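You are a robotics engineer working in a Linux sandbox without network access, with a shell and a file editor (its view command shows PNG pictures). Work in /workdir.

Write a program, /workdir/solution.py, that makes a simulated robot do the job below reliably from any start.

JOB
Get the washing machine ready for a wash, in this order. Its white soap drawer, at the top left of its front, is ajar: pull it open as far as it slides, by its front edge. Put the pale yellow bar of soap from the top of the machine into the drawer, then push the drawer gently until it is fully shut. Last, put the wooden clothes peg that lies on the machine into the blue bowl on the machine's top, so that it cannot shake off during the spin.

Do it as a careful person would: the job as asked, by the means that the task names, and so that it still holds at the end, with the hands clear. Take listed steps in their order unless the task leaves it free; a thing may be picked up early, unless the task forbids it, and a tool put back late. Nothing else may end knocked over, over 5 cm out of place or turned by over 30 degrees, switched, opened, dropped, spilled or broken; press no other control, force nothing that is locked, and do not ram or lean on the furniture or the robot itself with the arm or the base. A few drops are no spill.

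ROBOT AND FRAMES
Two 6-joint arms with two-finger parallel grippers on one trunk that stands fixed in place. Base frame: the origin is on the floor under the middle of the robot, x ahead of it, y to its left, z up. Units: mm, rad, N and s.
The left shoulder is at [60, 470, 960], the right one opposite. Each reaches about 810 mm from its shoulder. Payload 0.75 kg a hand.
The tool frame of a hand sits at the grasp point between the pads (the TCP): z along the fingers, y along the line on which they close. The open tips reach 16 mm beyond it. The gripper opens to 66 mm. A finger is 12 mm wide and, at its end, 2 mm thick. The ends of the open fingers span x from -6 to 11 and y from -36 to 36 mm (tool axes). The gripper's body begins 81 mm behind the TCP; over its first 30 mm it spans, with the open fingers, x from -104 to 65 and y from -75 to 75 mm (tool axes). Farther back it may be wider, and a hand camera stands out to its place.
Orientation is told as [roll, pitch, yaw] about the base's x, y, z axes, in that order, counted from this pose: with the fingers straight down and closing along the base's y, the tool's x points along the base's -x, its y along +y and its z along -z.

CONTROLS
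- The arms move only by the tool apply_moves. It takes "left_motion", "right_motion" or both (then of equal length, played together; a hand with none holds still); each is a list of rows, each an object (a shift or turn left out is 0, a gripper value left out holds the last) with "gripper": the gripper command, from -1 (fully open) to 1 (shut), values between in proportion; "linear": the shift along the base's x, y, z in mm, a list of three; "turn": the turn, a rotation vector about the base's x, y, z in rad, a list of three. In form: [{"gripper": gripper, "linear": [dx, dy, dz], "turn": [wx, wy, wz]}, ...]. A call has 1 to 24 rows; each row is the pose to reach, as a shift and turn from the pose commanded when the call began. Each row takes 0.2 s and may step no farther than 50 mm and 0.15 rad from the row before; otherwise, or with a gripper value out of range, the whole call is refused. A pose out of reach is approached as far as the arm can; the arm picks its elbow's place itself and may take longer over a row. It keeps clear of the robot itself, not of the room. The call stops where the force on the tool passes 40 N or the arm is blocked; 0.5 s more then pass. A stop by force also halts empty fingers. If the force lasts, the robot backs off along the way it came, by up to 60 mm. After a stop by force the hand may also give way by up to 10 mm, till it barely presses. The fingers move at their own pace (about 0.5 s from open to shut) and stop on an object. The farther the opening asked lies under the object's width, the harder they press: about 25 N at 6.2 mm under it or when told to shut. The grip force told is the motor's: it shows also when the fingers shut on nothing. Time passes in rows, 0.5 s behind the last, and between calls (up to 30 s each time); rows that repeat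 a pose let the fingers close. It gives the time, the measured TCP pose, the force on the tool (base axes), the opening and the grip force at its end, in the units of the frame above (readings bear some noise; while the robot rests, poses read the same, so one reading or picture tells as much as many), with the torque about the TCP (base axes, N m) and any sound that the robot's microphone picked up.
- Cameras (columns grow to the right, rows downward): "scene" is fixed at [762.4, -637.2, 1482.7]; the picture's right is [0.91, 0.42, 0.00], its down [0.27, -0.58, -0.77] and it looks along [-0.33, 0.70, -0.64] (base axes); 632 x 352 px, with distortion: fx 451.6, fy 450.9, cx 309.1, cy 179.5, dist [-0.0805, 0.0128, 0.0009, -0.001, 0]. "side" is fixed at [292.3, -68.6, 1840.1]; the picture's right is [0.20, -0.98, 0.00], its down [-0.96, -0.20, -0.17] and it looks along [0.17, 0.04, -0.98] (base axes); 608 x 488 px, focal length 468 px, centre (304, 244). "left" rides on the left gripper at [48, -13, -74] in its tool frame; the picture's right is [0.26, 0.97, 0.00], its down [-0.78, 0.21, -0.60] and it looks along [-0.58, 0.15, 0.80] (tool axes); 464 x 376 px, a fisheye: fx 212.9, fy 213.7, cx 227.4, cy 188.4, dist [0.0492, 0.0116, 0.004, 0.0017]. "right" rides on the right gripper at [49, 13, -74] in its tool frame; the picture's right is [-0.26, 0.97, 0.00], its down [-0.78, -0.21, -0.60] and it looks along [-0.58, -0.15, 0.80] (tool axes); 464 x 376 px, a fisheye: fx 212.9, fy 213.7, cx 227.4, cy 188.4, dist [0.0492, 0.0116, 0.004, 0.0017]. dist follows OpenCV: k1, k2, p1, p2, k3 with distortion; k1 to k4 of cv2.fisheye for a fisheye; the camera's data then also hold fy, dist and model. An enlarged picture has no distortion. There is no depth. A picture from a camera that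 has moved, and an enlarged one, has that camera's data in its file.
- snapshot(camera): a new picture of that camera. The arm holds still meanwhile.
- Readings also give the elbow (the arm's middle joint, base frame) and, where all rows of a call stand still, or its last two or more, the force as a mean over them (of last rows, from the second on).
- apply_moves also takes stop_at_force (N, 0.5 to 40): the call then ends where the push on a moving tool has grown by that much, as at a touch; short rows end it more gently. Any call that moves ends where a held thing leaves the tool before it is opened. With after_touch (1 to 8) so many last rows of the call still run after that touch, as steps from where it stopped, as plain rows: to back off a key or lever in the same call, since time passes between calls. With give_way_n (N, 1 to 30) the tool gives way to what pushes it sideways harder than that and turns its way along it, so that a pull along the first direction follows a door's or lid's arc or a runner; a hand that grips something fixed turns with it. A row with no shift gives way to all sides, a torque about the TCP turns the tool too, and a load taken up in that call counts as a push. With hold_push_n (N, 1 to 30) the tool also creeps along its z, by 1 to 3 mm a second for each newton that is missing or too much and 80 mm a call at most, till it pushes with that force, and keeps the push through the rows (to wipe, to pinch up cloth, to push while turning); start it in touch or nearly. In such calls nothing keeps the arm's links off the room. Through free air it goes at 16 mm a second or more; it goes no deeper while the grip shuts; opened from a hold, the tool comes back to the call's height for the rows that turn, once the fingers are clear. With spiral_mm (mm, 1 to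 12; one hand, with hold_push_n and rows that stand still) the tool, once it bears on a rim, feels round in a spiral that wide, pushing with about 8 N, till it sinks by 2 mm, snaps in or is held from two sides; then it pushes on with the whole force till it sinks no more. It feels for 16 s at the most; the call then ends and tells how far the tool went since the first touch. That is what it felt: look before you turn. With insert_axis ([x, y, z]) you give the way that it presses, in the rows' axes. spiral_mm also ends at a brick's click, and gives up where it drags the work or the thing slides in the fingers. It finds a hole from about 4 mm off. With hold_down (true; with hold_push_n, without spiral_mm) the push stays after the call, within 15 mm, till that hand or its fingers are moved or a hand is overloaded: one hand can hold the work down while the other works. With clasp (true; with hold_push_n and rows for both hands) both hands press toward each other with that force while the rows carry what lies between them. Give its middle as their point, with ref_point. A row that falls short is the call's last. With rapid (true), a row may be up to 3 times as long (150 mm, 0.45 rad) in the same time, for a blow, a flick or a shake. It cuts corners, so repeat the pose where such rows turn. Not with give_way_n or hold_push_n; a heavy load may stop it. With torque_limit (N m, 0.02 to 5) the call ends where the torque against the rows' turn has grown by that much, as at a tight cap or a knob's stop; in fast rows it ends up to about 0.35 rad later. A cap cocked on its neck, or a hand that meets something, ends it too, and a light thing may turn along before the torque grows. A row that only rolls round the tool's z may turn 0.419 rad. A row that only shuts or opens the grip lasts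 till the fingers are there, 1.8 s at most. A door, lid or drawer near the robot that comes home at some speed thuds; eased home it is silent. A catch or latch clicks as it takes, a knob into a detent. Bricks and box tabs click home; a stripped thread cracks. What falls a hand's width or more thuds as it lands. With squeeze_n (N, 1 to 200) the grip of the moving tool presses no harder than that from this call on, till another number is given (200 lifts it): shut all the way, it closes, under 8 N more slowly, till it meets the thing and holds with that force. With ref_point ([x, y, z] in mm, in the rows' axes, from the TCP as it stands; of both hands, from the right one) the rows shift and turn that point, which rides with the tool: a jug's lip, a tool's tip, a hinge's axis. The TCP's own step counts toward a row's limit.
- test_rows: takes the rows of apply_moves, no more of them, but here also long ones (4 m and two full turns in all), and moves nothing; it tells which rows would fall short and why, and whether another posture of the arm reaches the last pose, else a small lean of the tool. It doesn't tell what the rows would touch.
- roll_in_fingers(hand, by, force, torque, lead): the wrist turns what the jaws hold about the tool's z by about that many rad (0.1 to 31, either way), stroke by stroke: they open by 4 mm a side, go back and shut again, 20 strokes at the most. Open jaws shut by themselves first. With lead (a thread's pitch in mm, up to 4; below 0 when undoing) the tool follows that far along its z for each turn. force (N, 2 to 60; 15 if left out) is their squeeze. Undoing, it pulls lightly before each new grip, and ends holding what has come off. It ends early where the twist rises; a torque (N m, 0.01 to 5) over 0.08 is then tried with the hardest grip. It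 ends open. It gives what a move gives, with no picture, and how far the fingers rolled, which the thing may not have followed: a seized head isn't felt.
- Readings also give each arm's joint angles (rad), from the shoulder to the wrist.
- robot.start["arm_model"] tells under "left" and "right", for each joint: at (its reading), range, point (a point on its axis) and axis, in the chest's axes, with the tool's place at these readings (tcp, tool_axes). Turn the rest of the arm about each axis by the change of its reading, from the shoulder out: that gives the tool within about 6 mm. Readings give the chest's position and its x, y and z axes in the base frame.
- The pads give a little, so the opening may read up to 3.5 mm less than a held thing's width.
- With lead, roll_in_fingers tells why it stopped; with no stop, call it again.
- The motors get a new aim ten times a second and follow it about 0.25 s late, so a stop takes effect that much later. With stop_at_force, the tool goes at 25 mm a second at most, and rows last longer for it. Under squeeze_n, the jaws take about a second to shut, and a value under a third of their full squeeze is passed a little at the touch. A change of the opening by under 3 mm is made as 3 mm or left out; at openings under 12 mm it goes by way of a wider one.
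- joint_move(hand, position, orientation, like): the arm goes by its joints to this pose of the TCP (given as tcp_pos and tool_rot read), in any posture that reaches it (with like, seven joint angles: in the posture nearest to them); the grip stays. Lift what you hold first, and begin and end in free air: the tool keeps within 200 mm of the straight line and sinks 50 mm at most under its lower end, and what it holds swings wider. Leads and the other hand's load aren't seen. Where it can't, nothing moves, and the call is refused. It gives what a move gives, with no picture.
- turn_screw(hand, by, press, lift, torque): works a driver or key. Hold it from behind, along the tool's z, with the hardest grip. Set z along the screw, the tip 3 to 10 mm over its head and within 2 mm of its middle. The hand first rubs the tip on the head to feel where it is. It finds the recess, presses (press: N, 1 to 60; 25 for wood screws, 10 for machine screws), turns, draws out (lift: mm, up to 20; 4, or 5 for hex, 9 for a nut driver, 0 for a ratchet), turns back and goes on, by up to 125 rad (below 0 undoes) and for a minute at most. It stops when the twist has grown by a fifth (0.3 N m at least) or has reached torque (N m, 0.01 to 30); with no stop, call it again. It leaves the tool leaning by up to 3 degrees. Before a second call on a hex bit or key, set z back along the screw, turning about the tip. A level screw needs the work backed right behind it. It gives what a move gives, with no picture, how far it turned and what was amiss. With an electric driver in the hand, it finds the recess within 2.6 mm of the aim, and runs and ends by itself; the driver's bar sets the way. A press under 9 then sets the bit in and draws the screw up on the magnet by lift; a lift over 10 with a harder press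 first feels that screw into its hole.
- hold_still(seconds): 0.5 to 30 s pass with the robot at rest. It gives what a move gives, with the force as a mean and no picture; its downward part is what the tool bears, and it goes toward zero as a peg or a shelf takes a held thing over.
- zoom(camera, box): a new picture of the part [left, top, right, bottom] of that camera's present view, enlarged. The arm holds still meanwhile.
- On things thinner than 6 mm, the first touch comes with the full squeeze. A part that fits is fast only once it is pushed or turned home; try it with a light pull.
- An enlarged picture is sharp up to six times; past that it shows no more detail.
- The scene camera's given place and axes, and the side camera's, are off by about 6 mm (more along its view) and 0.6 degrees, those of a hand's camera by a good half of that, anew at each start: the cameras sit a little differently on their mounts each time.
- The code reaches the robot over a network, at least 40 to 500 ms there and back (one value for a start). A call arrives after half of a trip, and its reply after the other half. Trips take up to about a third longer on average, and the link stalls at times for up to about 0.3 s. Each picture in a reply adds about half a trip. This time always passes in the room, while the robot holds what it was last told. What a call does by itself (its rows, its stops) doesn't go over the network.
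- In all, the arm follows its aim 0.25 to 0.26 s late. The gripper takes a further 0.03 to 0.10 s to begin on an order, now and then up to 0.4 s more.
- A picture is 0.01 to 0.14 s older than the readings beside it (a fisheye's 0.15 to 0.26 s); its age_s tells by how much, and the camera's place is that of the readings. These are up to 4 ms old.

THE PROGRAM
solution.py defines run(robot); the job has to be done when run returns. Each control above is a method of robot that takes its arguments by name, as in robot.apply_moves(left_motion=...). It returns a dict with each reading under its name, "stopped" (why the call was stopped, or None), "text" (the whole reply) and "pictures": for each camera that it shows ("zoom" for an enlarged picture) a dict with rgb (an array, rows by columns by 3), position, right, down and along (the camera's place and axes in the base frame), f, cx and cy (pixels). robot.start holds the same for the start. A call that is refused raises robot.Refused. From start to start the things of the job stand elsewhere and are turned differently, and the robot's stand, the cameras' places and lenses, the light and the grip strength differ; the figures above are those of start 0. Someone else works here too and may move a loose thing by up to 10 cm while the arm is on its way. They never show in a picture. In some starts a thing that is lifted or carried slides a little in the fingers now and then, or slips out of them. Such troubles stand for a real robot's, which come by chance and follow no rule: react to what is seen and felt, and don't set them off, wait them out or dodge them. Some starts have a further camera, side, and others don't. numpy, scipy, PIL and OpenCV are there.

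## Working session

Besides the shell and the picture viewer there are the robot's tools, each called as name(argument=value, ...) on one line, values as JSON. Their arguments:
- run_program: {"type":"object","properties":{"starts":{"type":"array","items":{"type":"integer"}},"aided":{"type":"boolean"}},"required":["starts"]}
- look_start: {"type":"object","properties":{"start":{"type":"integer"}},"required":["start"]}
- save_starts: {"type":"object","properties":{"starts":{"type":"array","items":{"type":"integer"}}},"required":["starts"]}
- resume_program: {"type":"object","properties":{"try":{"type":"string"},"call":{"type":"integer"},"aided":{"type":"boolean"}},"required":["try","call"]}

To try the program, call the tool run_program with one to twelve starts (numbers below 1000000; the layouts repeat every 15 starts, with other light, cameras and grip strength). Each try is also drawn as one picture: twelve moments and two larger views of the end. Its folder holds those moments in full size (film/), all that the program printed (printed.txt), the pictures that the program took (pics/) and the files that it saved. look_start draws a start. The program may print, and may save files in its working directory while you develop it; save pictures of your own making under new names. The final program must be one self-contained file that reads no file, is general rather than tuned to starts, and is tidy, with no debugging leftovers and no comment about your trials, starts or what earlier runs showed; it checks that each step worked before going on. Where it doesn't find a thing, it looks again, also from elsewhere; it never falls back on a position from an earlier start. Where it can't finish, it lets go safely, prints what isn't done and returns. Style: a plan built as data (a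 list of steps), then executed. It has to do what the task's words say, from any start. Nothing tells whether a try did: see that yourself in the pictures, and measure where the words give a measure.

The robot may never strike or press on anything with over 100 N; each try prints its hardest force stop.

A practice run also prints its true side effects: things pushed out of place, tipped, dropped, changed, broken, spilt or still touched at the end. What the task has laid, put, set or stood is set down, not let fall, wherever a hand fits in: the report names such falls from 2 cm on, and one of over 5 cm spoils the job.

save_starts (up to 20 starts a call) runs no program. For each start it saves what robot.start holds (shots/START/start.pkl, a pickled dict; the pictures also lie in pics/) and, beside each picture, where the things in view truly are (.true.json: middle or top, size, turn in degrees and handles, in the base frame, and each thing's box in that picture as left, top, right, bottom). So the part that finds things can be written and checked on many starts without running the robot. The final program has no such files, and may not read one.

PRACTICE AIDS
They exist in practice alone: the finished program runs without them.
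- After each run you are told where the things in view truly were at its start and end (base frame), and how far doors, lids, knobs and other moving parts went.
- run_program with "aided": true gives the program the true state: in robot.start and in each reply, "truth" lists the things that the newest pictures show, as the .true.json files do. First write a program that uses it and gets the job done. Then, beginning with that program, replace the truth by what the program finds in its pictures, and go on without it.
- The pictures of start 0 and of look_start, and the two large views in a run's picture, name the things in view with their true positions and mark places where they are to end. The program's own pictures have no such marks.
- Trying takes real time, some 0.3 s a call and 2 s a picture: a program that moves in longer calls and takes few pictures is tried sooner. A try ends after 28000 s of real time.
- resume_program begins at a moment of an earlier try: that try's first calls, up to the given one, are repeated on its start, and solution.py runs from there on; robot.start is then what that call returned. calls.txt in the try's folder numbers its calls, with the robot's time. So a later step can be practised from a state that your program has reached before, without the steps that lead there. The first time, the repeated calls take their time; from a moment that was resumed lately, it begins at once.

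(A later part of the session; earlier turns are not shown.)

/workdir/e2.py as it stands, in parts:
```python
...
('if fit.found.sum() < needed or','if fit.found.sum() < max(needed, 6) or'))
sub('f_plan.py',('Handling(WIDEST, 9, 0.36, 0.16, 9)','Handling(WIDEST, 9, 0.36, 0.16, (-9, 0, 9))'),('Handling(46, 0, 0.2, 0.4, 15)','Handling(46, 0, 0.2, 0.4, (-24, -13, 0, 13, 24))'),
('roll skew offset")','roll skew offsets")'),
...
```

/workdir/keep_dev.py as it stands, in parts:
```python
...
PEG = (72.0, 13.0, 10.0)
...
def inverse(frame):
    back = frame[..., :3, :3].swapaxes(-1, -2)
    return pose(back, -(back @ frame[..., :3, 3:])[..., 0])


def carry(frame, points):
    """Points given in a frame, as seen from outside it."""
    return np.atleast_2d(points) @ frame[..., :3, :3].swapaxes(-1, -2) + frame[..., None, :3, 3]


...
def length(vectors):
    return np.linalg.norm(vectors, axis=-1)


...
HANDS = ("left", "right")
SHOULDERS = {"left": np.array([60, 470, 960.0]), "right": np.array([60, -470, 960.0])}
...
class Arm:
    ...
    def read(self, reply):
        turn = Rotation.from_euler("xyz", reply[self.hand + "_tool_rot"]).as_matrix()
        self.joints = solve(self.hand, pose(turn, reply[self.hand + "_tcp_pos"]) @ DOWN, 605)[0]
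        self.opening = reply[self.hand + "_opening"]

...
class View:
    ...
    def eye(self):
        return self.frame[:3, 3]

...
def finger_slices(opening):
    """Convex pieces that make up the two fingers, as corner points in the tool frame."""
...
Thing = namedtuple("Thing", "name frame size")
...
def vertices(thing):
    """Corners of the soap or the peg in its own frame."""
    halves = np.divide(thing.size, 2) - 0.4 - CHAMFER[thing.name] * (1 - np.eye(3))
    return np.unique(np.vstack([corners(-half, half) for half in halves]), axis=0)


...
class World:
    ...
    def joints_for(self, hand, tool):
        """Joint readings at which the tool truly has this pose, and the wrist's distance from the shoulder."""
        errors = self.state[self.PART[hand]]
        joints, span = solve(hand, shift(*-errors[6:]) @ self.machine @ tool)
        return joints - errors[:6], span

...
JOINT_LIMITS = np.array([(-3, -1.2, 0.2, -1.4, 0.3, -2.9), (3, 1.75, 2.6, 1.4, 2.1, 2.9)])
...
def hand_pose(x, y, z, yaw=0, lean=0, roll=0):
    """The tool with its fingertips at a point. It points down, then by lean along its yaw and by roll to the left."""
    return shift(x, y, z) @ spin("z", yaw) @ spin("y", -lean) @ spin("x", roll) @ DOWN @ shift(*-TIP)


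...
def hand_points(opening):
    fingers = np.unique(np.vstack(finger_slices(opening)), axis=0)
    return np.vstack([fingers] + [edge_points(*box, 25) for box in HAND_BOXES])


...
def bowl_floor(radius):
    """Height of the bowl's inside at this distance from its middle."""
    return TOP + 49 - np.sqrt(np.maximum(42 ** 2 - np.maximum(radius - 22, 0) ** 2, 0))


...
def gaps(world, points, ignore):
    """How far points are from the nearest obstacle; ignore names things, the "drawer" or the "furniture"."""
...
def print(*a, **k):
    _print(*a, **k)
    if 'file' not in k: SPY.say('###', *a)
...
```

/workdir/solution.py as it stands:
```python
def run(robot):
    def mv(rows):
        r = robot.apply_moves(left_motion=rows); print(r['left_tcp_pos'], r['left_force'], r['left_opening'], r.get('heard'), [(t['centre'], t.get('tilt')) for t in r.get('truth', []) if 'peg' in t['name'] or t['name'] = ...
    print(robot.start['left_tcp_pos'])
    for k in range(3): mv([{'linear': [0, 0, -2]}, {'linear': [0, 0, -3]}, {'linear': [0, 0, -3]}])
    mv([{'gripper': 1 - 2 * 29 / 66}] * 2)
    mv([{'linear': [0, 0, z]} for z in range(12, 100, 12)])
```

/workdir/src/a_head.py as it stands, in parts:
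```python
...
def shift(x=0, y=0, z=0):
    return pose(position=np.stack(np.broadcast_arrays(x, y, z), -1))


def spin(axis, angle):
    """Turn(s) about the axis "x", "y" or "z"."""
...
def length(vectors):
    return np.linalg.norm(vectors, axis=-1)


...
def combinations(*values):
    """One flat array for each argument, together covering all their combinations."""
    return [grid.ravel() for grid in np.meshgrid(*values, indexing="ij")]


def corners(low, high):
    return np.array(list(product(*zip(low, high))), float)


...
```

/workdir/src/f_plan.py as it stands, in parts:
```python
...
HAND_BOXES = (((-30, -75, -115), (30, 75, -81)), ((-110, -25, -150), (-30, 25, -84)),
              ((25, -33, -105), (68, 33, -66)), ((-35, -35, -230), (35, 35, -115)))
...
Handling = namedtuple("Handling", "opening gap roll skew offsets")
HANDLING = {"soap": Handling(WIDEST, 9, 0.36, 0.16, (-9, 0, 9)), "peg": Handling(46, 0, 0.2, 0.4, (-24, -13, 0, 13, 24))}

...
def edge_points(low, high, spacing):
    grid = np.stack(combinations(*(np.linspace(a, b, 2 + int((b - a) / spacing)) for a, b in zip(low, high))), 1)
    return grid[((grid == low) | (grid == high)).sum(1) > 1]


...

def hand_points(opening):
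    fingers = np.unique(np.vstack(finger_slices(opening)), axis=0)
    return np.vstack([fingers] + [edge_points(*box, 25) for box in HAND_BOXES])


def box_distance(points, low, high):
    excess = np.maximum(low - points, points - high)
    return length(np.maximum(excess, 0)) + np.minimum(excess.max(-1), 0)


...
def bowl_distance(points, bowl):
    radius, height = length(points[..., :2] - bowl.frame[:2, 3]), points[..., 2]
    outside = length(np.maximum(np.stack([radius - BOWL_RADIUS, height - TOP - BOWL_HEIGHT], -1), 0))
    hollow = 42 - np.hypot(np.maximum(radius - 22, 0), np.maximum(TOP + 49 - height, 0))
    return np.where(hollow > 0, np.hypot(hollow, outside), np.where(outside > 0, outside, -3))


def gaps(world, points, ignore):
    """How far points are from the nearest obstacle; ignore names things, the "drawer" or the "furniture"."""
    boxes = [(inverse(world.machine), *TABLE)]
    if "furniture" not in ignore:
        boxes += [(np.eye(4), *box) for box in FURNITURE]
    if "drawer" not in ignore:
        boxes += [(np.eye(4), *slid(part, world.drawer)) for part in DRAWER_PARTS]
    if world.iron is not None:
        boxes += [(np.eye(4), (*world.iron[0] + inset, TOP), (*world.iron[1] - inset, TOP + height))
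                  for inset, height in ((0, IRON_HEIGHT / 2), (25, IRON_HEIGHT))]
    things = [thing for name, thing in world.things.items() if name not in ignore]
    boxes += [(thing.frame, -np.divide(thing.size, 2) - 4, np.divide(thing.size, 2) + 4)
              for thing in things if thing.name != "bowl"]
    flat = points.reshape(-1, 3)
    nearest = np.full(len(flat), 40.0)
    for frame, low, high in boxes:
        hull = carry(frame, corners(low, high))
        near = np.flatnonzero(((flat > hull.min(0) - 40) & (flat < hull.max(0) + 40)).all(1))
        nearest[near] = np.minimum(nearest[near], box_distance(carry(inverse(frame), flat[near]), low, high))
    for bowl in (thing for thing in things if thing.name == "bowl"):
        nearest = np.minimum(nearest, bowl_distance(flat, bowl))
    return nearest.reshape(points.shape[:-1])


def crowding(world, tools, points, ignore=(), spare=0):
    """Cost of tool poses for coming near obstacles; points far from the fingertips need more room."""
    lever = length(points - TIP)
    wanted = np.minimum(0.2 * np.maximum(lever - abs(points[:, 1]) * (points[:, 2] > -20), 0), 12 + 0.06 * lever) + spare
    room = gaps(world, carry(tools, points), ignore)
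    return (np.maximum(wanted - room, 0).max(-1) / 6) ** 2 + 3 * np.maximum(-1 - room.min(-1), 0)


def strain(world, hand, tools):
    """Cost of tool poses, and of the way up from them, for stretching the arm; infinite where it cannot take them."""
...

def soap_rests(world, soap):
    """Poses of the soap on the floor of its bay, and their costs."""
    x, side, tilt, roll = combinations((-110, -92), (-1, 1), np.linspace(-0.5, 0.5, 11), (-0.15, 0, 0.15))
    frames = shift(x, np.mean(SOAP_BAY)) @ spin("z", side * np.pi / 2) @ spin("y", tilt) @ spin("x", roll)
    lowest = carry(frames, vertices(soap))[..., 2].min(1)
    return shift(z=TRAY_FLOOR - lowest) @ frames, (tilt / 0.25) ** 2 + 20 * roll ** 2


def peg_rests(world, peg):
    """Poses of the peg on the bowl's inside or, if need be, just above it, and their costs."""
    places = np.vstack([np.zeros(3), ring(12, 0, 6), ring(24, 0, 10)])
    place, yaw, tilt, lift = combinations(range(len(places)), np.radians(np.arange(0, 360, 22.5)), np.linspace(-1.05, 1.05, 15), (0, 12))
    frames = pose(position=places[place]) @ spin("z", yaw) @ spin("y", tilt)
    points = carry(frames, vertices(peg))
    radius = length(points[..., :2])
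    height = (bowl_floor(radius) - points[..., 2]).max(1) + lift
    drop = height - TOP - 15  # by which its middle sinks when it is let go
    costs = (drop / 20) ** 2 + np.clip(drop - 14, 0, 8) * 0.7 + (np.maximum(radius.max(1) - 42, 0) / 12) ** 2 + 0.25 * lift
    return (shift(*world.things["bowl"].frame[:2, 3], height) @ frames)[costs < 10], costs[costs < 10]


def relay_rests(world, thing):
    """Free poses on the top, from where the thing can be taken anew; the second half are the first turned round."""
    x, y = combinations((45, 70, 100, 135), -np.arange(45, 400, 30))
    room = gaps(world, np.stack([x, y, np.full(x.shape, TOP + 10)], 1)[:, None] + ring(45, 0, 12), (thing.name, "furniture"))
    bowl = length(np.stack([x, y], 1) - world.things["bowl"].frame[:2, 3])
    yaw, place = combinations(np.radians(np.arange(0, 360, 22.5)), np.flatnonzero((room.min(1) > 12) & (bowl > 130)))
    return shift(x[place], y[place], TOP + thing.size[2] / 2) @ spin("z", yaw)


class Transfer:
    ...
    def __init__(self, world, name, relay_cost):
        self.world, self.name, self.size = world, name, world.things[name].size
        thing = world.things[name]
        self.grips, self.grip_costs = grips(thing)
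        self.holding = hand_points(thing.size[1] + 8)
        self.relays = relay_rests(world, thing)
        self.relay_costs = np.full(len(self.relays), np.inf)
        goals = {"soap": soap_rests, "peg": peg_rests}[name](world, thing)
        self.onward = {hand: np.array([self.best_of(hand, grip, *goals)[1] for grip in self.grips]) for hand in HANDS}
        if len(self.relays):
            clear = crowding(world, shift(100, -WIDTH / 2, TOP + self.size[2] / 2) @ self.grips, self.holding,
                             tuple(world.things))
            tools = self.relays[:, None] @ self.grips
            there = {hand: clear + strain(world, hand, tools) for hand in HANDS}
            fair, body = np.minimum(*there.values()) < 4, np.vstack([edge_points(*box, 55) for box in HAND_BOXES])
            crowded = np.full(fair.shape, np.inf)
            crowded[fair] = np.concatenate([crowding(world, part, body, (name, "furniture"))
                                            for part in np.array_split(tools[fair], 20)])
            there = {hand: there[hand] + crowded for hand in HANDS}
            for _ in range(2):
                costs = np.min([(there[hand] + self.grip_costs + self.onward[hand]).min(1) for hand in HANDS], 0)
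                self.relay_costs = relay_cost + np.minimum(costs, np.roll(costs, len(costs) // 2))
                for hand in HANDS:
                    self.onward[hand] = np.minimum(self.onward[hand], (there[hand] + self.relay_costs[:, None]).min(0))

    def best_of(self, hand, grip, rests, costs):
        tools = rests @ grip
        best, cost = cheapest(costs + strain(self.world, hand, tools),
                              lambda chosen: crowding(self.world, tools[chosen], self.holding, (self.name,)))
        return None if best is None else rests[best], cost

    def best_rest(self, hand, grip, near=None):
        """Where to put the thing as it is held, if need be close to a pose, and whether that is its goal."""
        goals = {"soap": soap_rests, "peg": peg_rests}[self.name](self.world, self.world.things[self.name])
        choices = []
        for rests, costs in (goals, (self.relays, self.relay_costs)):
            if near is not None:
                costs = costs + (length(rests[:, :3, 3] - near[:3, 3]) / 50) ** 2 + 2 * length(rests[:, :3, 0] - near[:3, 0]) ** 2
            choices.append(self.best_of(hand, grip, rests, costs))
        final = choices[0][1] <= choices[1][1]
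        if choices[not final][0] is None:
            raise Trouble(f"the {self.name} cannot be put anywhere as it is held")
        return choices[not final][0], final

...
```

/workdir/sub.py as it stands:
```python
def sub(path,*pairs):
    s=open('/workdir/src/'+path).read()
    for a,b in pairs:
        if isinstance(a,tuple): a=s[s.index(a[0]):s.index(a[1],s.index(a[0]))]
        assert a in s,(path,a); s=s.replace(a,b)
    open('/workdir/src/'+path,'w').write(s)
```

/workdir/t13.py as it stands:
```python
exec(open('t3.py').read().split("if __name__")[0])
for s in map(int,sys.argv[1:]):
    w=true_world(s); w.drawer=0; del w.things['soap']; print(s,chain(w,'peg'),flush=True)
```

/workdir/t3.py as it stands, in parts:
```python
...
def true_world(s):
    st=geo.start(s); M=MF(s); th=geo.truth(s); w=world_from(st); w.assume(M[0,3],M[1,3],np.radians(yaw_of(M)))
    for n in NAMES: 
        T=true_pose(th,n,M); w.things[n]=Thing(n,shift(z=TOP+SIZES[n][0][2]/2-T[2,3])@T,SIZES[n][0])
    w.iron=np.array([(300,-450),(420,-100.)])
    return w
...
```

resume_program(try="019_start1", call=109, aided=true)

```text
start 1: the program ran to its end; ended at 261 s after 5 calls; force stops 0; side effects: clothes peg was let fall 3 cm into its place; picture: runs/020_start1/film.png
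truly, at the start (base frame, mm): washing machine soap drawer middle [461.0, 44.0, 770.0], slid to 40.0 (shut 0.0, open 200.0); home-made soap bar middle [580.0, 98.0, 867.0], turned -37.0 degrees; clothes peg middle [586.0, 176.0, 855.0], turned 124.0 degrees; bowl middle [649.0, -17.0, 877.0], turned 53.0 degrees; washing machine program dial middle [552.0, -120.0, 776.0], turned to -0.0 degrees (shut 0.0, open 315.0)
truly, at the end (base frame, mm): washing machine soap drawer middle [489.0, 73.0, 770.0], slid to 0.0 (shut 0.0, open 200.0); home-made soap bar middle [477.0, 128.0, 758.0], turned -45.0 degrees; clothes peg middle [649.0, -17.0, 865.0], turned -59.0 degrees; bowl middle [650.0, -17.0, 877.0], turned 52.0 degrees; washing machine program dial middle [552.0, -120.0, 776.0], turned to -0.0 degrees (shut 0.0, open 315.0); iron heat dial middle [754.0, 235.0, 929.0], turned to 0.0 degrees (shut 0.0, open 270.0); iron middle [744.0, 246.0, 926.0], turned -45.0 degrees
truly, parts that move: washing machine soap drawer slides from 0 (shut) to 200 (open) mm: 40 at the start, 0 to 200 on the way, 0 at the end; washing machine program dial turns from 0 (shut) to 315 (open) degrees: -0 at the start, -0 to -0 on the way, -0 at the end; iron heat dial turns from 0 (shut) to 270 (open) degrees: 0 at the start, 0 to 0 on the way, 0 at the end; washing machine door turns from 0 (shut) to 130 (open) degrees: 0 at the start, 0 to 0 on the way, 0 at the end
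[641.6, 12.0, 920.0]
[642.0, 12.0, 919.9] [-4.3, 2.6, 8.8] 10.8 None [([640.0, 3.0, 896.0], 70), ([649.0, -17.0, 877.0], 0)]
[642.3, 11.9, 919.6] [2.6, -1.1, 9.3] 10.8 None [([640.0, 3.0, 896.0], 71), ([650.0, -17.0, 877.0], 0)]
[642.7, 11.7, 919.5] [-3.5, 2.1, 11.0] 10.8 None [([641.0, 3.0, 896.0], 70), ([650.0, -17.0, 877.0], 0)]
[642.7, 11.7, 919.4] [6.7, -3.2, 0.5] 28.8 None [([649.0, -17.0, 865.0], 0), ([650.0, -17.0, 877.0], 0)]
[641.4, 13.3, 959.4] [-1.9, 0.7, -7.7] 28.8 None [([649.0, -17.0, 865.0], 0), ([650.0, -17.0, 877.0], 0)]
```

```bash
cd /workdir; cp keep_dev.py solution.py; cat > t16.py <<'EOF'
exec(open('t3.py').read().split("if __name__")[0])
rng=np.random.default_rng(0)
SPAN=float(sys.argv[1]); CZ=float(sys.argv[2]); OFF=float(sys.argv[3])
pts=hand_points(19); pts=pts[pts[:,2]>-160]
fing=np.vstack(finger_slices(19)); 
V=vertices(Thing('peg',np.eye(4),PEG))
def ev(w,hand,P):
    x,y,z,yaw,l,r,g,off=P.T; b=w.things['bowl'].frame[:2,3]
    tools=hand_pose(b[0]+x,b[1]+y,z,yaw,l,r); G=hand_pose(off,0,-2.5,0,g,0); pegs=tools@inverse(G)
    pv=carry(pegs,V); pen=(bowl_floor(length(pv[...,:2]-b))-pv[...,2]).max(1)
    room=gaps(w,carry(tools,pts),('peg','drawer')).min(1); j,span=w.joints_for(hand,tools)
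    ok=((j>JOINT_LIMITS[0])&(j<JOINT_LIMITS[1])).all(1)
    return -np.minimum(room,12)+np.maximum(span-SPAN,0)+2*np.maximum(pegs[:,2,3]-CZ,0)+2*np.maximum(pen,0)+50*~ok+20*np.maximum(abs(g)-1.05,0)*10+3*np.maximum(abs(off)-OFF,0),room,span,pegs,pen
for s in map(int,sys.argv[4:]):
    w=true_world(s); w.drawer=0; del w.things['soap']
    for hand in HANDS:
        d=carry(inverse(w.machine),SHOULDERS[hand])[0]; b=w.things['bowl'].frame[:3,3]; y0=np.arctan2(*(b-d)[1::-1])
        if length((b-d)[:2])>830: continue
        for flip in (0,1):
          for sg in (-1,1):
            m=np.array([-10 if sg<0 else 15,0,890,y0+flip*np.pi,0.8*(1-2*flip),0,(0.9 if sg<0 else .2)*(1-2*flip),sg*20*(1-2*flip)]); m[:2]=m[0]*np.array([np.cos(y0),np.sin(y0)]); C=np.diag(np.square([12,12,8,.35,.12,.2,.15,4]))
            for it in range(25):
                P=rng.multivariate_normal(m,C,250); c,room,span,pegs,pen=ev(w,hand,P); k=np.argsort(c)[:30]; C=0.5*C+0.5*((P[k]-m).T@(P[k]-m)/30); m=P[k].mean(0)
            k=k[0]; print(s,hand,f'{length((b-d)[:2]):.0f}',flip,sg,f'c {c[k]:.1f} room {room[k]:.1f} span {span[k]:.0f} cz {pegs[k,2,3]:.0f} pen {pen[k]:.0f} tip',P[k,:3],'ylr',((P[k,3:6]-(y0,0,0))*100).round(),f'g {P[k,6]:.2f} off {P[k,7]:.0f}',flush=True)
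EOF
time python3 t16.py 583 882 25 0 1 8 12 13 14
```

```text
0 right 742 0 -1 c -6.6 room 6.7 span 583 cz 882 pen -5 tip [-11.7  -7.4 885.6] ylr [ 3. 79. -0.] g 1.05 off -25
0 right 742 0 1 c -3.0 room 12.0 span 583 cz 886 pen -0 tip [  8.2   5.  901.8] ylr [ 1. 95.  0.] g 0.19 off 25
0 right 742 1 -1 c -0.0 room 0.0 span 559 cz 881 pen -13 tip [-18.9 -21.1 878.8] ylr [353. -80.  22.] g -0.80 off 22
0 right 742 1 1 c -5.8 room 6.8 span 583 cz 882 pen -0 tip [ 16.3   7.9 895. ] ylr [305. -97.  -0.] g -0.35 off -25
1 left 764 0 -1 c 3.0 room -3.0 span 569 cz 880 pen -2 tip [ -8.4  30.6 873.7] ylr [-14.  97. -15.] g 0.76 off -19
1 left 764 0 1 c 3.0 room -3.0 span 580 cz 878 pen -3 tip [ -0.6   8.8 876.1] ylr [-6. 98. -1.] g 0.81 off 2
1 left 764 1 -1 c -0.3 room 0.3 span 568 cz 881 pen -1 tip [-14.2  37.8 879.5] ylr [344. -88.   2.] g -0.94 off 18
1 left 764 1 1 c 3.6 room 12.0 span 583 cz 890 pen 0 tip [  1.1  -2.4 908.3] ylr [ 322. -103.   -0.] g -0.07 off -25
1 right 743 0 -1 c 3.0 room -3.0 span 572 cz 875 pen -6 tip [-26.2  -3.5 870.6] ylr [-5. 80. 23.] g 0.74 off -23
1 right 743 0 1 c -3.5 room 3.6 span 583 cz 882 pen -0 tip [ 25.3  -3.5 894.6] ylr [  0. 106.  -1.] g 0.43 off 25
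1 right 743 1 -1 c 3.0 room -3.0 span 578 cz 876 pen -7 tip [-25.4  -0.2 875.5] ylr [251. -82. -15.] g -0.90 off 20
1 right 743 1 1 c -4.6 room 10.5 span 582 cz 885 pen 0 tip [ 12.7  -4.6 899.3] ylr [306. -95.   1.] g -0.24 off -25
8 right 733 0 -1 c -9.8 room 9.9 span 583 cz 882 pen -3 tip [-10.1  -5.  886.7] ylr [-0. 75.  0.] g 1.04 off -25
8 right 733 0 1 c -8.0 room 8.0 span 583 cz 882 pen -0 tip [ 19.6   9.7 894.7] ylr [-1. 96. -0.] g 0.33 off 25
8 right 733 1 -1 c 3.0 room -3.0 span 560 cz 875 pen -10 tip [-21.2 -17.7 873.9] ylr [354. -83.   4.] g -0.90 off 22
8 right 733 1 1 c -9.6 room 11.3 span 583 cz 883 pen -0 tip [ 15.3  11.4 895.8] ylr [322. -91.  -2.] g -0.26 off -25
12 right 747 0 -1 c 0.3 room 1.4 span 585 cz 880 pen -12 tip [-18.8   6.  880.2] ylr [-13.  77.   2.] g 0.92 off -18
12 right 747 0 1 c -1.5 room 11.9 span 583 cz 887 pen 0 tip [  8.4  -1.8 903.5] ylr [-1. 97.  0.] g 0.16 off 25
12 right 747 1 -1 c 3.0 room -3.0 span 570 cz 877 pen -10 tip [-12.    7.7 874.5] ylr [349. -95.  -0.] g -0.94 off 16
12 right 747 1 1 c -3.6 room 11.8 span 583 cz 886 pen 0 tip [ 12.5  -1.7 901.9] ylr [323. -97.   0.] g -0.19 off -25
13 right 702 0 -1 c -12.0 room 13.2 span 579 cz 881 pen -2 tip [ -7.4  -8.6 885.1] ylr [ 9. 62. -8.] g 0.96 off -20
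13 right 702 0 1 c -12.0 room 13.2 span 579 cz 881 pen -2 tip [ 18.9   4.6 889.5] ylr [ 8. 77. -3.] g 0.27 off 22
13 right 702 1 -1 c -12.0 room 12.5 span 580 cz 882 pen -1 tip [ -7.9  -0.9 887.4] ylr [294. -60.  -2.] g -1.01 off 20
13 right 702 1 1 c -12.0 room 13.8 span 577 cz 882 pen -4 tip [ 21.3   3.5 889.2] ylr [285. -80.  -3.] g -0.35 off -23
14 left 734 0 -1 c -9.6 room 9.6 span 583 cz 882 pen -3 tip [ -2.3  11.2 886.7] ylr [ 2. 76.  0.] g 1.05 off -24
14 left 734 0 1 c -7.6 room 7.7 span 583 cz 882 pen -0 tip [  4.3 -21.5 894.6] ylr [-0. 97.  0.] g 0.34 off 25
14 left 734 1 -1 c 3.0 room -3.0 span 569 cz 878 pen -10 tip [ -6.8  19.3 874.8] ylr [291. -79.   3.] g -0.77 off 15
14 left 734 1 1 c -9.5 room 10.2 span 583 cz 882 pen 0 tip [  0.  -19.8 895.1] ylr [307. -93.   2.] g -0.29 off -25
14 right 809 0 -1 c 3.0 room -3.0 span 583 cz 881 pen -1 tip [-44.9   0.6 878.8] ylr [ -1. 103.  -0.] g 1.04 off -24
14 right 809 0 1 c 4.1 room 10.9 span 583 cz 890 pen -0 tip [-38.4  -1.3 911.8] ylr [ 10. 111.   1.] g -1.03 off 25
14 right 809 1 -1 c 3.0 room -3.0 span 580 cz 881 pen -2 tip [-43.4   2.2 877.4] ylr [ 294. -103.  -34.] g -1.02 off 25
14 right 809 1 1 c 6.1 room 9.9 span 583 cz 890 pen -0 tip [-38.4   3.  912.8] ylr [ 308. -107.   -0.] g 1.04 off -25
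real	0m12.523s
user	0m12.072s
sys	0m0.536s
```

```bash
cd /workdir; cat > e3.py <<'EOF'
from sub import sub
sub('f_plan.py',
(('def peg_rests','def relay_rests'),'''def peg_rests(world, peg, hand):
    """Poses of the peg on the bowl's inside or, if need be, just above it, and their costs."""
    middle = world.things["bowl"].frame[:2, 3]
    away = middle - carry(inverse(world.machine), SHOULDERS[hand])[0, :2]
    x, flip, yaw, tilt, lift = combinations(np.arange(-28, 25, 4), (0, np.pi), (-0.8, -0.3, 0, 0.3, 0.8),
                                            np.linspace(-0.96, 0.96, 33), (0, 4, 9))
    frames = shift(x) @ spin("z", flip + yaw) @ spin("y", tilt)
    points = carry(frames, vertices(peg))
    radius = length(points[..., :2])
    height = (bowl_floor(radius) - points[..., 2]).max(1) + lift
    drop = height - TOP - 15  # by which its middle sinks when it is let go
    costs = (drop / 20) ** 2 + 0.6 * np.clip(drop - 14, 0, 10) + 0.15 * lift
    frames = shift(*middle, height) @ spin("z", np.arctan2(away[1], away[0])) @ frames
    keep = (drop < 35) & (radius.max(1) < 56)
    return frames[keep], costs[keep]


'''),
('def soap_rests(world, soap):','def soap_rests(world, soap, hand):'),
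('''        goals = {"soap": soap_rests, "peg": peg_rests}[name](world, thing)
        self.onward = {hand: np.array([self.best_of(hand, grip, *goals)[1] for grip in self.grips]) for hand in HANDS}
''','''        self.onward = {}
        for hand in HANDS:
            goals = GOALS[name](world, thing, hand)
            self.onward[hand] = np.array([self.best_of(hand, grip, *goals)[1] for grip in self.grips])
'''),
('''{"soap": soap_rests, "peg": peg_rests}[self.name](self.world, self.world.things[self.name])''','GOALS[self.name](self.world, self.world.things[self.name], hand)'),
('def relay_rests','GOALS = {"soap": soap_rests, "peg": peg_rests}\n\n\ndef relay_rests'),
('(-24, -13, 0, 13, 24)','(-25, -13, 0, 13, 25)'))
EOF
python3 e3.py; time python3 t13.py 0 1 4 6 8 11 12 13 14 | sed 's/worst.*; min/min/; s/  */ /g'
```

```text
0 
 peg right cost 5.4 G y0.00 l0.60 r0.00 off [ 0. 0. -2.2] skew 0 span 558 -> relay [ 100. -375. 855.] tilt 0 tool y-0.39 l0.60 r-0.00 span 547 crowd 0.0 8s min 0 [ 8.5 -12.8 16. ]
 peg right cost 5.7 G y0.00 l-0.60 r-0.20 off [13. 0. 1.9] skew 0 span 502 -> goal [ 164.3 -259.8 879.1] tilt 10 tool y-2.59 l-0.78 r-0.20 span 567 crowd 2.2 8s min 0 [-14.8 14.1 -22.5]
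1 
 peg left cost 5.3 G y0.00 l0.45 r0.00 off [ 0. 0. -2.9] skew 0 span 531 -> relay [100. -75. 855.] tilt 0 tool y-2.36 l0.45 r0.00 span 502 crowd 0.0 12s min 0 [ 8.5 -12.8 16. ]
 peg right cost 5.8 G y0.00 l-0.75 r0.20 off [25. 0. 1.9] skew 0 span 557 -> goal [ 115.3 -286.4 880. ] tilt 3 tool y-2.97 l-0.81 r0.20 span 545 crowd 0.3 12s min 0 [ -5.9 -18.1 3. ]
4 
 peg left cost 2.9 G y0.00 l0.60 r0.00 off [ 0. 0. -2.2] skew 0 span 487 -> relay [ 45. -195. 855.] tilt 0 tool y0.39 l0.60 r0.00 span 564 crowd 0.0 11s min 0 [ 8.5 -12.8 16. ]
 peg right cost 0.9 G y0.00 l0.90 r0.00 off [ 0. 0. -1.2] skew 0 span 564 -> goal [ 121. -381.5 876.7] tilt 24 tool y0.59 l0.48 r0.00 span 550 crowd 0.0 11s min 14 [ 25.5 -34.5 -40.5]
6 
 peg right cost 0.8 G y0.00 l0.75 r0.00 off [ 0. 0. -1.7] skew 11 span 563 -> goal [ 118.2 -361.7 873.9] tilt 21 tool y0.56 l0.39 r0.00 span 550 crowd 0.0 9s min 14 [ 8.5 -12.8 16. ]
8 
 peg right cost 3.1 G y0.00 l1.05 r0.00 off [-25. 0. -0.7] skew -11 span 442 -> goal [ 231.1 -317.5 875.9] tilt 17 tool y0.47 l0.75 r0.00 span 551 crowd 0.2 8s min 1 [ 14. -12.9 -10. ]
11 
 peg right cost 0.5 G y0.00 l0.75 r0.00 off [ 0. 0. -1.7] skew 0 span 521 -> goal [ 157.2 -535.5 873.8] tilt 21 tool y0.16 l0.39 r-0.00 span 554 crowd 0.0 9s min 13 [ 19. -33.5 -35. ]
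12 
 peg right cost 4.4 G y0.00 l1.05 r0.00 off [-25. 0. -0.7] skew 11 span 511 -> goal [ 103.2 -353.4 875.9] tilt 17 tool y-0.22 l0.75 r0.00 span 564 crowd 0.2 7s min 1 [ 14. 12.9 -10. ]
13 
 peg right cost 2.1 G y0.00 l0.60 r0.00 off [ 0. 0. -2.2] skew 0 span 486 -> goal [ 238.1 -464.1 878.9] tilt 0 tool y0.33 l0.60 r-0.00 span 571 crowd 0.9 9s min 4 [ 16.5 -28.5 -22.5]
14 
 peg left cost 4.0 G y0.00 l1.05 r0.00 off [-25. 0. -0.7] skew 0 span 522 -> goal [ 147.8 -278.1 875.9] tilt 17 tool y-1.37 l0.75 r0.00 span 551 crowd 0.2 8s min 1 [ 14. -12.9 -10. ]
real	1m52.949s
user	1m52.384s
sys	0m0.724s
```

```bash
cd /workdir; python3 - <<'EOF'
from sub import sub
sub('f_plan.py',('nearest = np.minimum(nearest, bowl_distance(flat, bowl))','nearest = np.minimum(nearest, bowl_distance(flat, bowl) - 4)'))
EOF
python3 -m cProfile -s cumtime t13.py 12 | head -32 | cut -c1-170
```

```text
12 
      peg right cost 9.7 G y0.00 l1.05 r0.00 off [-25.    0.   -0.7] skew 11 span 511 -> goal [ 130.5 -359.6  879. ] tilt 14 tool y-0.22 l0.81 r0.00 span 581 crowd 3.3 9s
         1837480 function calls (1820771 primitive calls) in 9.831 seconds

   Ordered by: cumulative time

   ncalls  tottime  percall  cumtime  percall filename:lineno(function)
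    532/1    0.028    0.000    9.832    9.832 {built-in method builtins.exec}
        1    0.000    0.000    9.832    9.832 t13.py:1(<module>)
        1    0.000    0.000    9.347    9.347 <string>:10(chain)
        1    0.014    0.014    9.284    9.284 <string>:1023(__init__)
      452    0.164    0.000    8.748    0.019 <string>:1050(best_of)
     1370    0.061    0.000    7.016    0.005 <string>:907(crowding)
     1372    1.995    0.001    6.772    0.005 <string>:883(gaps)
      453    0.014    0.000    6.644    0.015 <string>:925(cheapest)
     1347    0.011    0.000    6.603    0.005 <string>:1053(<lambda>)
    85753    3.624    0.000    3.624    0.000 {method 'reduce' of 'numpy.ufunc' objects}
    15464    0.009    0.000    2.655    0.000 {method 'all' of 'numpy.ndarray' objects}
    15468    0.005    0.000    2.647    0.000 _methods.py:66(_all)
      456    0.146    0.000    2.060    0.005 <string>:915(strain)
      458    0.251    0.001    1.847    0.004 <string>:687(joints_for)
      460    0.719    0.002    1.565    0.003 <string>:129(solve)
       72    0.003    0.000    1.161    0.016 __init__.py:1(<module>)
     1371    0.511    0.000    1.086    0.001 <string>:876(bowl_distance)
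    20967    0.018    0.000    1.008    0.000 <string>:88(length)
    20967    0.198    0.000    0.989    0.000 _linalg.py:2623(norm)
     2795    0.374    0.000    0.544    0.000 <string>:60(spin)
        1    0.000    0.000    0.480    0.480 <string>:1(<module>)
    651/9    0.003    0.000    0.455    0.051 <frozen importlib._bootstrap>:1349(_find_and_load)
    649/9    0.002    0.000    0.454    0.050 <frozen importlib._bootstrap>:1304(_find_and_load_unlocked)
   621/10    0.001    0.000    0.453    0.045 <frozen importlib._bootstrap>:911(_load_unlocked)
   508/10    0.001    0.000    0.453    0.045 <frozen importlib._bootstrap_external>:1017(exec_module)
```

```bash
cd /workdir; sed -n '/^def bowl_floor/,/^def best_sequence/p' src/f_plan.py; time python3 t13.py 0 1 8 12 13 14 | sed 's/  */ /g'
```

```text
def bowl_floor(radius):
    """Height of the bowl's inside at this distance from its middle."""
    return TOP + 49 - np.sqrt(np.maximum(42 ** 2 - np.maximum(radius - 22, 0) ** 2, 0))


def bowl_distance(points, bowl):
    radius, height = length(points[..., :2] - bowl.frame[:2, 3]), points[..., 2]
    outside = length(np.maximum(np.stack([radius - BOWL_RADIUS, height - TOP - BOWL_HEIGHT], -1), 0))
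    hollow = 42 - np.hypot(np.maximum(radius - 22, 0), np.maximum(TOP + 49 - height, 0))
    return np.where(hollow > 0, np.hypot(hollow, outside), np.where(outside > 0, outside, -3))


def gaps(world, points, ignore):
    """How far points are from the nearest obstacle; ignore names things, the "drawer" or the "furniture"."""
    boxes = [(inverse(world.machine), *TABLE)]
    if "furniture" not in ignore:
        boxes += [(np.eye(4), *box) for box in FURNITURE]
    if "drawer" not in ignore:
        boxes += [(np.eye(4), *slid(part, world.drawer)) for part in DRAWER_PARTS]
    if world.iron is not None:
        boxes += [(np.eye(4), (*world.iron[0] + inset, TOP), (*world.iron[1] - inset, TOP + height))
                  for inset, height in ((0, IRON_HEIGHT / 2), (25, IRON_HEIGHT))]
    things = [thing for name, thing in world.things.items() if name not in ignore]
    boxes += [(thing.frame, -np.divide(thing.size, 2) - 4, np.divide(thing.size, 2) + 4)
              for thing in things if thing.name != "bowl"]
    flat = points.reshape(-1, 3)
    nearest = np.full(len(flat), 40.0)
    for frame, low, high in boxes:
        hull = carry(frame, corners(low, high))
        near = np.flatnonzero(((flat > hull.min(0) - 40) & (flat < hull.max(0) + 40)).all(1))
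        nearest[near] = np.minimum(nearest[near], box_distance(carry(inverse(frame), flat[near]), low, high))
    for bowl in (thing for thing in things if thing.name == "bowl"):
        nearest = np.minimum(nearest, bowl_distance(flat, bowl) - 4)
    return nearest.reshape(points.shape[:-1])


def crowding(world, tools, points, ignore=(), spare=0):
    """Cost of tool poses for coming near obstacles; points far from the fingertips need more room."""
    lever = length(points - TIP)
    wanted = np.minimum(0.2 * np.maximum(lever - abs(points[:, 1]) * (points[:, 2] > -20), 0), 12 + 0.06 * lever) + spare
    room = gaps(world, carry(tools, points), ignore)
    return (np.maximum(wanted - room, 0).max(-1) / 6) ** 2 + 3 * np.maximum(-1 - room.min(-1), 0)


def strain(world, hand, tools):
    """Cost of tool poses, and of the way up from them, for stretching the arm; infinite where it cannot take them."""
    joints, span = world.joints_for(hand, tools)
    possible = ((joints > JOINT_LIMITS[0]) & (joints < JOINT_LIMITS[1])).all(-1) & (span < LONGEST - 2)
    wrist = tools[..., 2, 3] - HAND * tools[..., 2, 2] - SHOULDERS[hand][2]
    span = span + 40 * np.maximum(wrist + 20, 0) / span
    cost = (np.maximum(span - 560, 0) / 25) ** 2 + (np.maximum(span - 580, 0) / 8) ** 2 + 0.02 * joints[..., 5] ** 2
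    return np.where(possible, cost, np.inf)


def cheapest(costs, surcharge, limit=12.0):
    """Index and total cost of the best choice; surcharge(indices) is worked out only for promising ones."""
    order = np.argsort(costs)
    best, first, size = None, 0, 8
    while first < len(order) and costs[order[first]] < limit:
        chosen = order[first:first + size]
        chosen = chosen[costs[chosen] < limit]
        totals = costs[chosen] + surcharge(chosen)
        if totals.min() < limit:
            best, limit = chosen[totals.argmin()], totals.min()
        first, size = first + size, min(2 * size, 128)
    return best, np.inf if best is None else limit


def best_sequence(world, sequences, costs, opening, ignore):
0 
 peg right cost 9.7 G y0.00 l0.75 r0.00 off [ 0. 0. -1.7] skew 0 span 539 -> relay [ 45. -225. 855.] tilt 0 tool y0.00 l0.75 r0.00 span 548 crowd 0.0 9s worst [ 8.5 -10.5 16. ] room 0 at [ 41.4 -235.5 850. ]; min 0 [ 8.5 -12.8 16. ]
 peg right cost 7.2 G y0.00 l1.05 r0.00 off [-25. 0. -0.7] skew 0 span 505 -> goal [ 184.8 -247.3 879. ] tilt 14 tool y0.55 l0.81 r0.00 span 577 crowd 3.3 9s worst [ 19. -33.5 -35. ] room 2 at [ 140.7 -313.4 908.2]; min -0 [ 16.5 28.5 -22.5]
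1 
 peg left cost 9.7 G y0.00 l0.45 r0.00 off [ 0. 0. -2.9] skew 0 span 531 -> relay [100. -75. 855.] tilt 0 tool y-2.36 l0.45 r0.00 span 502 crowd 0.0 14s worst [ 8.5 -10.5 16. ] room 0 at [ 95.7 -64.5 850. ]; min 0 [ 8.5 -12.8 16. ]
 peg left cost 9.7 G y0.00 l0.15 r0.00 off [13. 0. -4.3] skew 0 span 549 -> goal [ 128.5 -260.6 897.1] tilt 48 tool y-1.48 l0.99 r-0.00 span 573 crowd 0.2 14s worst [ 16.5 28.5 -22.5] room 7 at [ 154.3 -230.7 914.3]; min 7 [ 16.5 28.5 -22.5]
8 
 peg right cost 6.1 G y0.00 l1.05 r0.00 off [-25. 0. -0.7] skew -11 span 442 -> goal [ 241.9 -312.1 877.9] tilt 21 tool y0.47 l0.69 r0.00 span 575 crowd 2.2 12s worst [ 16.5 28.5 -22.5] room 1 at [ 177.1 -312.7 907.5]; min -1 [ 14. -23.5 -10. ]
12 
 peg right cost 9.7 G y0.00 l1.05 r0.00 off [-25. 0. -0.7] skew 11 span 511 -> goal [ 130.5 -359.6 879. ] tilt 14 tool y-0.22 l0.81 r0.00 span 581 crowd 3.3 10s worst [ 19. 33.5 -35. ] room 2 at [ 67.7 -311. 908.2]; min -0 [ 16.5 -28.5 -22.5]
13 
 peg right cost 3.8 G y0.00 l0.60 r0.00 off [ 0. 0. -2.2] skew 0 span 486 -> goal [ 238.1 -464.1 878.9] tilt 0 tool y0.33 l0.60 r-0.00 span 571 crowd 2.5 14s worst [ 19. -33.5 -35. ] room 3 at [ 209.9 -509.3 910. ]; min 0 [ 16.5 -28.5 -22.5]
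14 
 peg left cost 7.1 G y0.00 l1.05 r0.00 off [-25. 0. -0.7] skew 0 span 522 -> goal [ 150.1 -289.9 877.9] tilt 21 tool y-1.37 l0.69 r-0.00 span 575 crowd 2.2 12s worst [ 16.5 -28.5 -22.5] room 1 at [ 110.8 -238.4 907.5]; min -1 [ 14. -23.5 -10. ]
real	1m33.990s
user	1m33.391s
sys	0m0.664s
```

```bash
cd /workdir; python3 - <<'EOF'
from sub import sub
sub('f_plan.py',('''        nearest = np.minimum(nearest, bowl_distance(flat, bowl) - 4)''','''        room = bowl_distance(flat, bowl)
        nearest = np.min([nearest, room, 2 * room - 8], 0)'''),
('''    nearest = np.full(len(flat), 40.0)
    for frame, low, high in boxes:
        hull = carry(frame, corners(low, high))
        near = np.flatnonzero(((flat > hull.min(0) - 40) & (flat < hull.max(0) + 40)).all(1))
''','''    nearest, axes = np.full(len(flat), 40.0), flat.T.copy()
    for frame, low, high in boxes:
        hull = carry(frame, corners(low, high))[..., None]
        near = np.flatnonzero(((axes > hull.min(0) - 40) & (axes < hull.max(0) + 40)).all(0))
'''))
sub('a_head.py',('return np.linalg.norm(vectors, axis=-1)','return np.sqrt(np.einsum("...i,...i", vectors, vectors))'))
EOF
time python3 t13.py 0 1 8 12 13 14 | sed 's/  */ /g'
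```

```text
0 
 peg right cost 9.5 G y0.00 l0.60 r0.00 off [ 0. 0. -2.2] skew 0 span 558 -> relay [ 100. -375. 855.] tilt 0 tool y-0.39 l0.60 r-0.00 span 547 crowd 0.0 5s worst [ 8.5 -10.5 16. ] room 0 at [ 92.2 -383.2 850. ]; min 0 [ 8.5 -12.8 16. ]
 peg right cost 9.9 G y0.00 l0.45 r0.00 off [13. 0. -2.9] skew 11 span 559 -> goal [ 160.9 -261.9 887.3] tilt 24 tool y0.55 l0.87 r0.00 span 577 crowd 1.9 5s worst [ 32. -16.3 -46. ] room 6 at [ 124.4 -303.2 908.3]; min 5 [ 25.5 -15.8 -40.5]
1 
 peg left cost 9.5 G y0.00 l0.45 r0.00 off [ 0. 0. -2.9] skew 0 span 531 -> relay [100. -75. 855.] tilt 0 tool y-2.36 l0.45 r0.00 span 502 crowd 0.0 7s worst [ 8.5 -10.5 16. ] room 0 at [ 95.7 -64.5 850. ]; min 0 [ 8.5 -12.8 16. ]
 peg left cost 9.3 G y0.00 l0.15 r0.00 off [13. 0. -4.3] skew 0 span 549 -> goal [ 128.5 -260.6 897.1] tilt 55 tool y-1.78 l1.11 r0.00 span 568 crowd 0.2 8s worst [ 25.5 15.8 -40.5] room 10 at [ 154.1 -215.5 910.8]; min 8 [ 16.5 -28.5 -22.5]
8 
 peg right cost 5.6 G y0.00 l1.05 r0.00 off [-25. 0. -0.7] skew -11 span 442 -> goal [ 256.1 -304.9 876.5] tilt 17 tool y0.47 l0.75 r0.00 span 578 crowd 1.8 6s worst [ 16.5 28.5 -22.5] room 2 at [ 189.9 -306.3 902.6]; min 2 [ 16.5 28.5 -22.5]
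12 
 peg right cost 9.5 G y0.00 l1.05 r0.00 off [-25. 0. -0.7] skew 11 span 511 -> goal [ 130.5 -359.6 879. ] tilt 14 tool y-0.22 l0.81 r0.00 span 581 crowd 3.2 5s worst [ 16.5 -28.5 -22.5] room -1 at [ 64.4 -373.8 901.4]; min -1 [ 16.5 -28.5 -22.5]
13 
 peg right cost 3.6 G y0.00 l0.60 r0.00 off [ 0. 0. -2.2] skew 0 span 486 -> goal [ 238.1 -464.1 878.9] tilt 0 tool y0.33 l0.60 r-0.00 span 571 crowd 2.3 6s worst [ 16.5 -28.5 -22.5] room 1 at [ 216.8 -501.6 901.1]; min 1 [ 16.5 -28.5 -22.5]
14 
 peg left cost 6.7 G y0.00 l1.05 r0.00 off [-25. 0. -0.7] skew 0 span 522 -> goal [ 153.2 -305.6 876.5] tilt 17 tool y-1.37 l0.75 r0.00 span 579 crowd 1.8 5s worst [ 16.5 28.5 -22.5] room 2 at [ 169.5 -241.4 902.6]; min 2 [ 16.5 28.5 -22.5]
real	0m47.838s
user	0m46.823s
sys	0m0.704s
```

```bash
cd /workdir; python3 - <<'EOF'
from sub import sub
sub('f_plan.py',(('            clear = crowding(world, shift(100','            for _ in range(2):'),'''            tools = self.relays[:, None] @ self.grips
            there = {hand: strain(world, hand, tools) for hand in HANDS}
            fair, points = np.minimum(*there.values()) < 4, hand_points(HANDLING[name].opening, rough=True)
            crowded = np.full(fair.shape, np.inf)
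            crowded[fair] = np.concatenate([crowding(world, part, points, (name,)) for part in np.array_split(tools[fair], 40)])
            there = {hand: there[hand] + crowded for hand in HANDS}
'''),
(('def hand_points','def box_distance'),'''def hand_points(opening, rough=False):
    """Points on a hand's edges, in the tool frame."""
    fingers = np.unique(np.vstack([piece[:4] if rough else piece for piece in finger_slices(opening)]), axis=0)
    return np.vstack([fingers] + [edge_points(*box, 55 if rough else 25) for box in HAND_BOXES])


'''),
('def cheapest(costs, surcharge, limit=12.0)','def cheapest(costs, surcharge, limit=14.0)'),
('0.6 * np.clip(drop - 14, 0, 10)','0.8 * np.clip(drop - 15, 0, 9)'))
EOF
time python3 t13.py 0 1 8 12 13 14 4 | sed 's/  */ /g; s/worst.*; min/min/'
```

```text
0 
 peg right cost 8.9 G y0.00 l0.60 r0.00 off [ 0. 0. -2.2] skew 0 span 558 -> relay [ 45. -315. 855.] tilt 0 tool y-0.39 l0.60 r-0.00 span 542 crowd 0.0 5s min 0 [ 8.5 -12.8 16. ]
 peg right cost 7.1 G y0.00 l1.05 r0.00 off [-25. 0. -0.7] skew 0 span 506 -> goal [ 184.8 -247.3 879. ] tilt 14 tool y0.55 l0.81 r0.00 span 577 crowd 3.2 4s min -1 [ 16.5 28.5 -22.5]
1 
 peg left cost 8.9 G y0.00 l0.45 r0.00 off [ 0. 0. -2.9] skew 0 span 531 -> relay [ 70. -45. 855.] tilt 0 tool y-0.39 l0.45 r0.00 span 496 crowd 0.0 6s min 0 [ 8.5 -12.8 16. ]
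 peg right cost 7.2 G y0.00 l1.05 r0.00 off [-25. 0. -0.7] skew 0 span 532 -> goal [ 139.1 -289.6 879. ] tilt 14 tool y-0.13 l0.81 r-0.00 span 578 crowd 3.2 6s min -1 [ 16.5 28.5 -22.5]
8 
 peg right cost 5.6 G y0.00 l1.05 r0.00 off [-25. 0. -0.7] skew -11 span 442 -> goal [ 256.1 -304.9 876.5] tilt 17 tool y0.47 l0.75 r0.00 span 578 crowd 1.8 5s min 2 [ 16.5 28.5 -22.5]
12 
 peg right cost 9.5 G y0.00 l1.05 r0.00 off [-25. 0. -0.7] skew 11 span 511 -> goal [ 130.5 -359.6 879. ] tilt 14 tool y-0.22 l0.81 r0.00 span 581 crowd 3.2 4s min -1 [ 16.5 -28.5 -22.5]
13 
 peg right cost 3.3 G y0.00 l-0.30 r0.00 off [-25. 0. -3.6] skew 0 span 556 -> goal [ 257. -457.5 879.8] tilt 31 tool y-2.51 l-0.84 r0.00 span 574 crowd 0.6 6s min 12 [-25.5 -35.5 -53. ]
14 
 peg left cost 6.7 G y0.00 l1.05 r0.00 off [-25. 0. -0.7] skew 0 span 522 -> goal [ 153.2 -305.6 876.5] tilt 17 tool y-1.37 l0.75 r0.00 span 579 crowd 1.8 5s min 2 [ 16.5 28.5 -22.5]
4 
 peg left cost 2.8 G y0.00 l0.60 r0.00 off [ 0. 0. -2.2] skew 0 span 487 -> relay [ 45. -195. 855.] tilt 0 tool y0.39 l0.60 r0.00 span 564 crowd 0.0 5s min 0 [ 8.5 -12.8 16. ]
 peg right cost 0.9 G y0.00 l0.90 r0.00 off [ 0. 0. -1.2] skew 0 span 564 -> goal [ 121. -381.5 876.7] tilt 24 tool y0.59 l0.48 r0.00 span 550 crowd 0.0 5s min 14 [ 25.5 -34.5 -40.5]
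real	0m51.703s
user	0m51.190s
sys	0m0.685s
```

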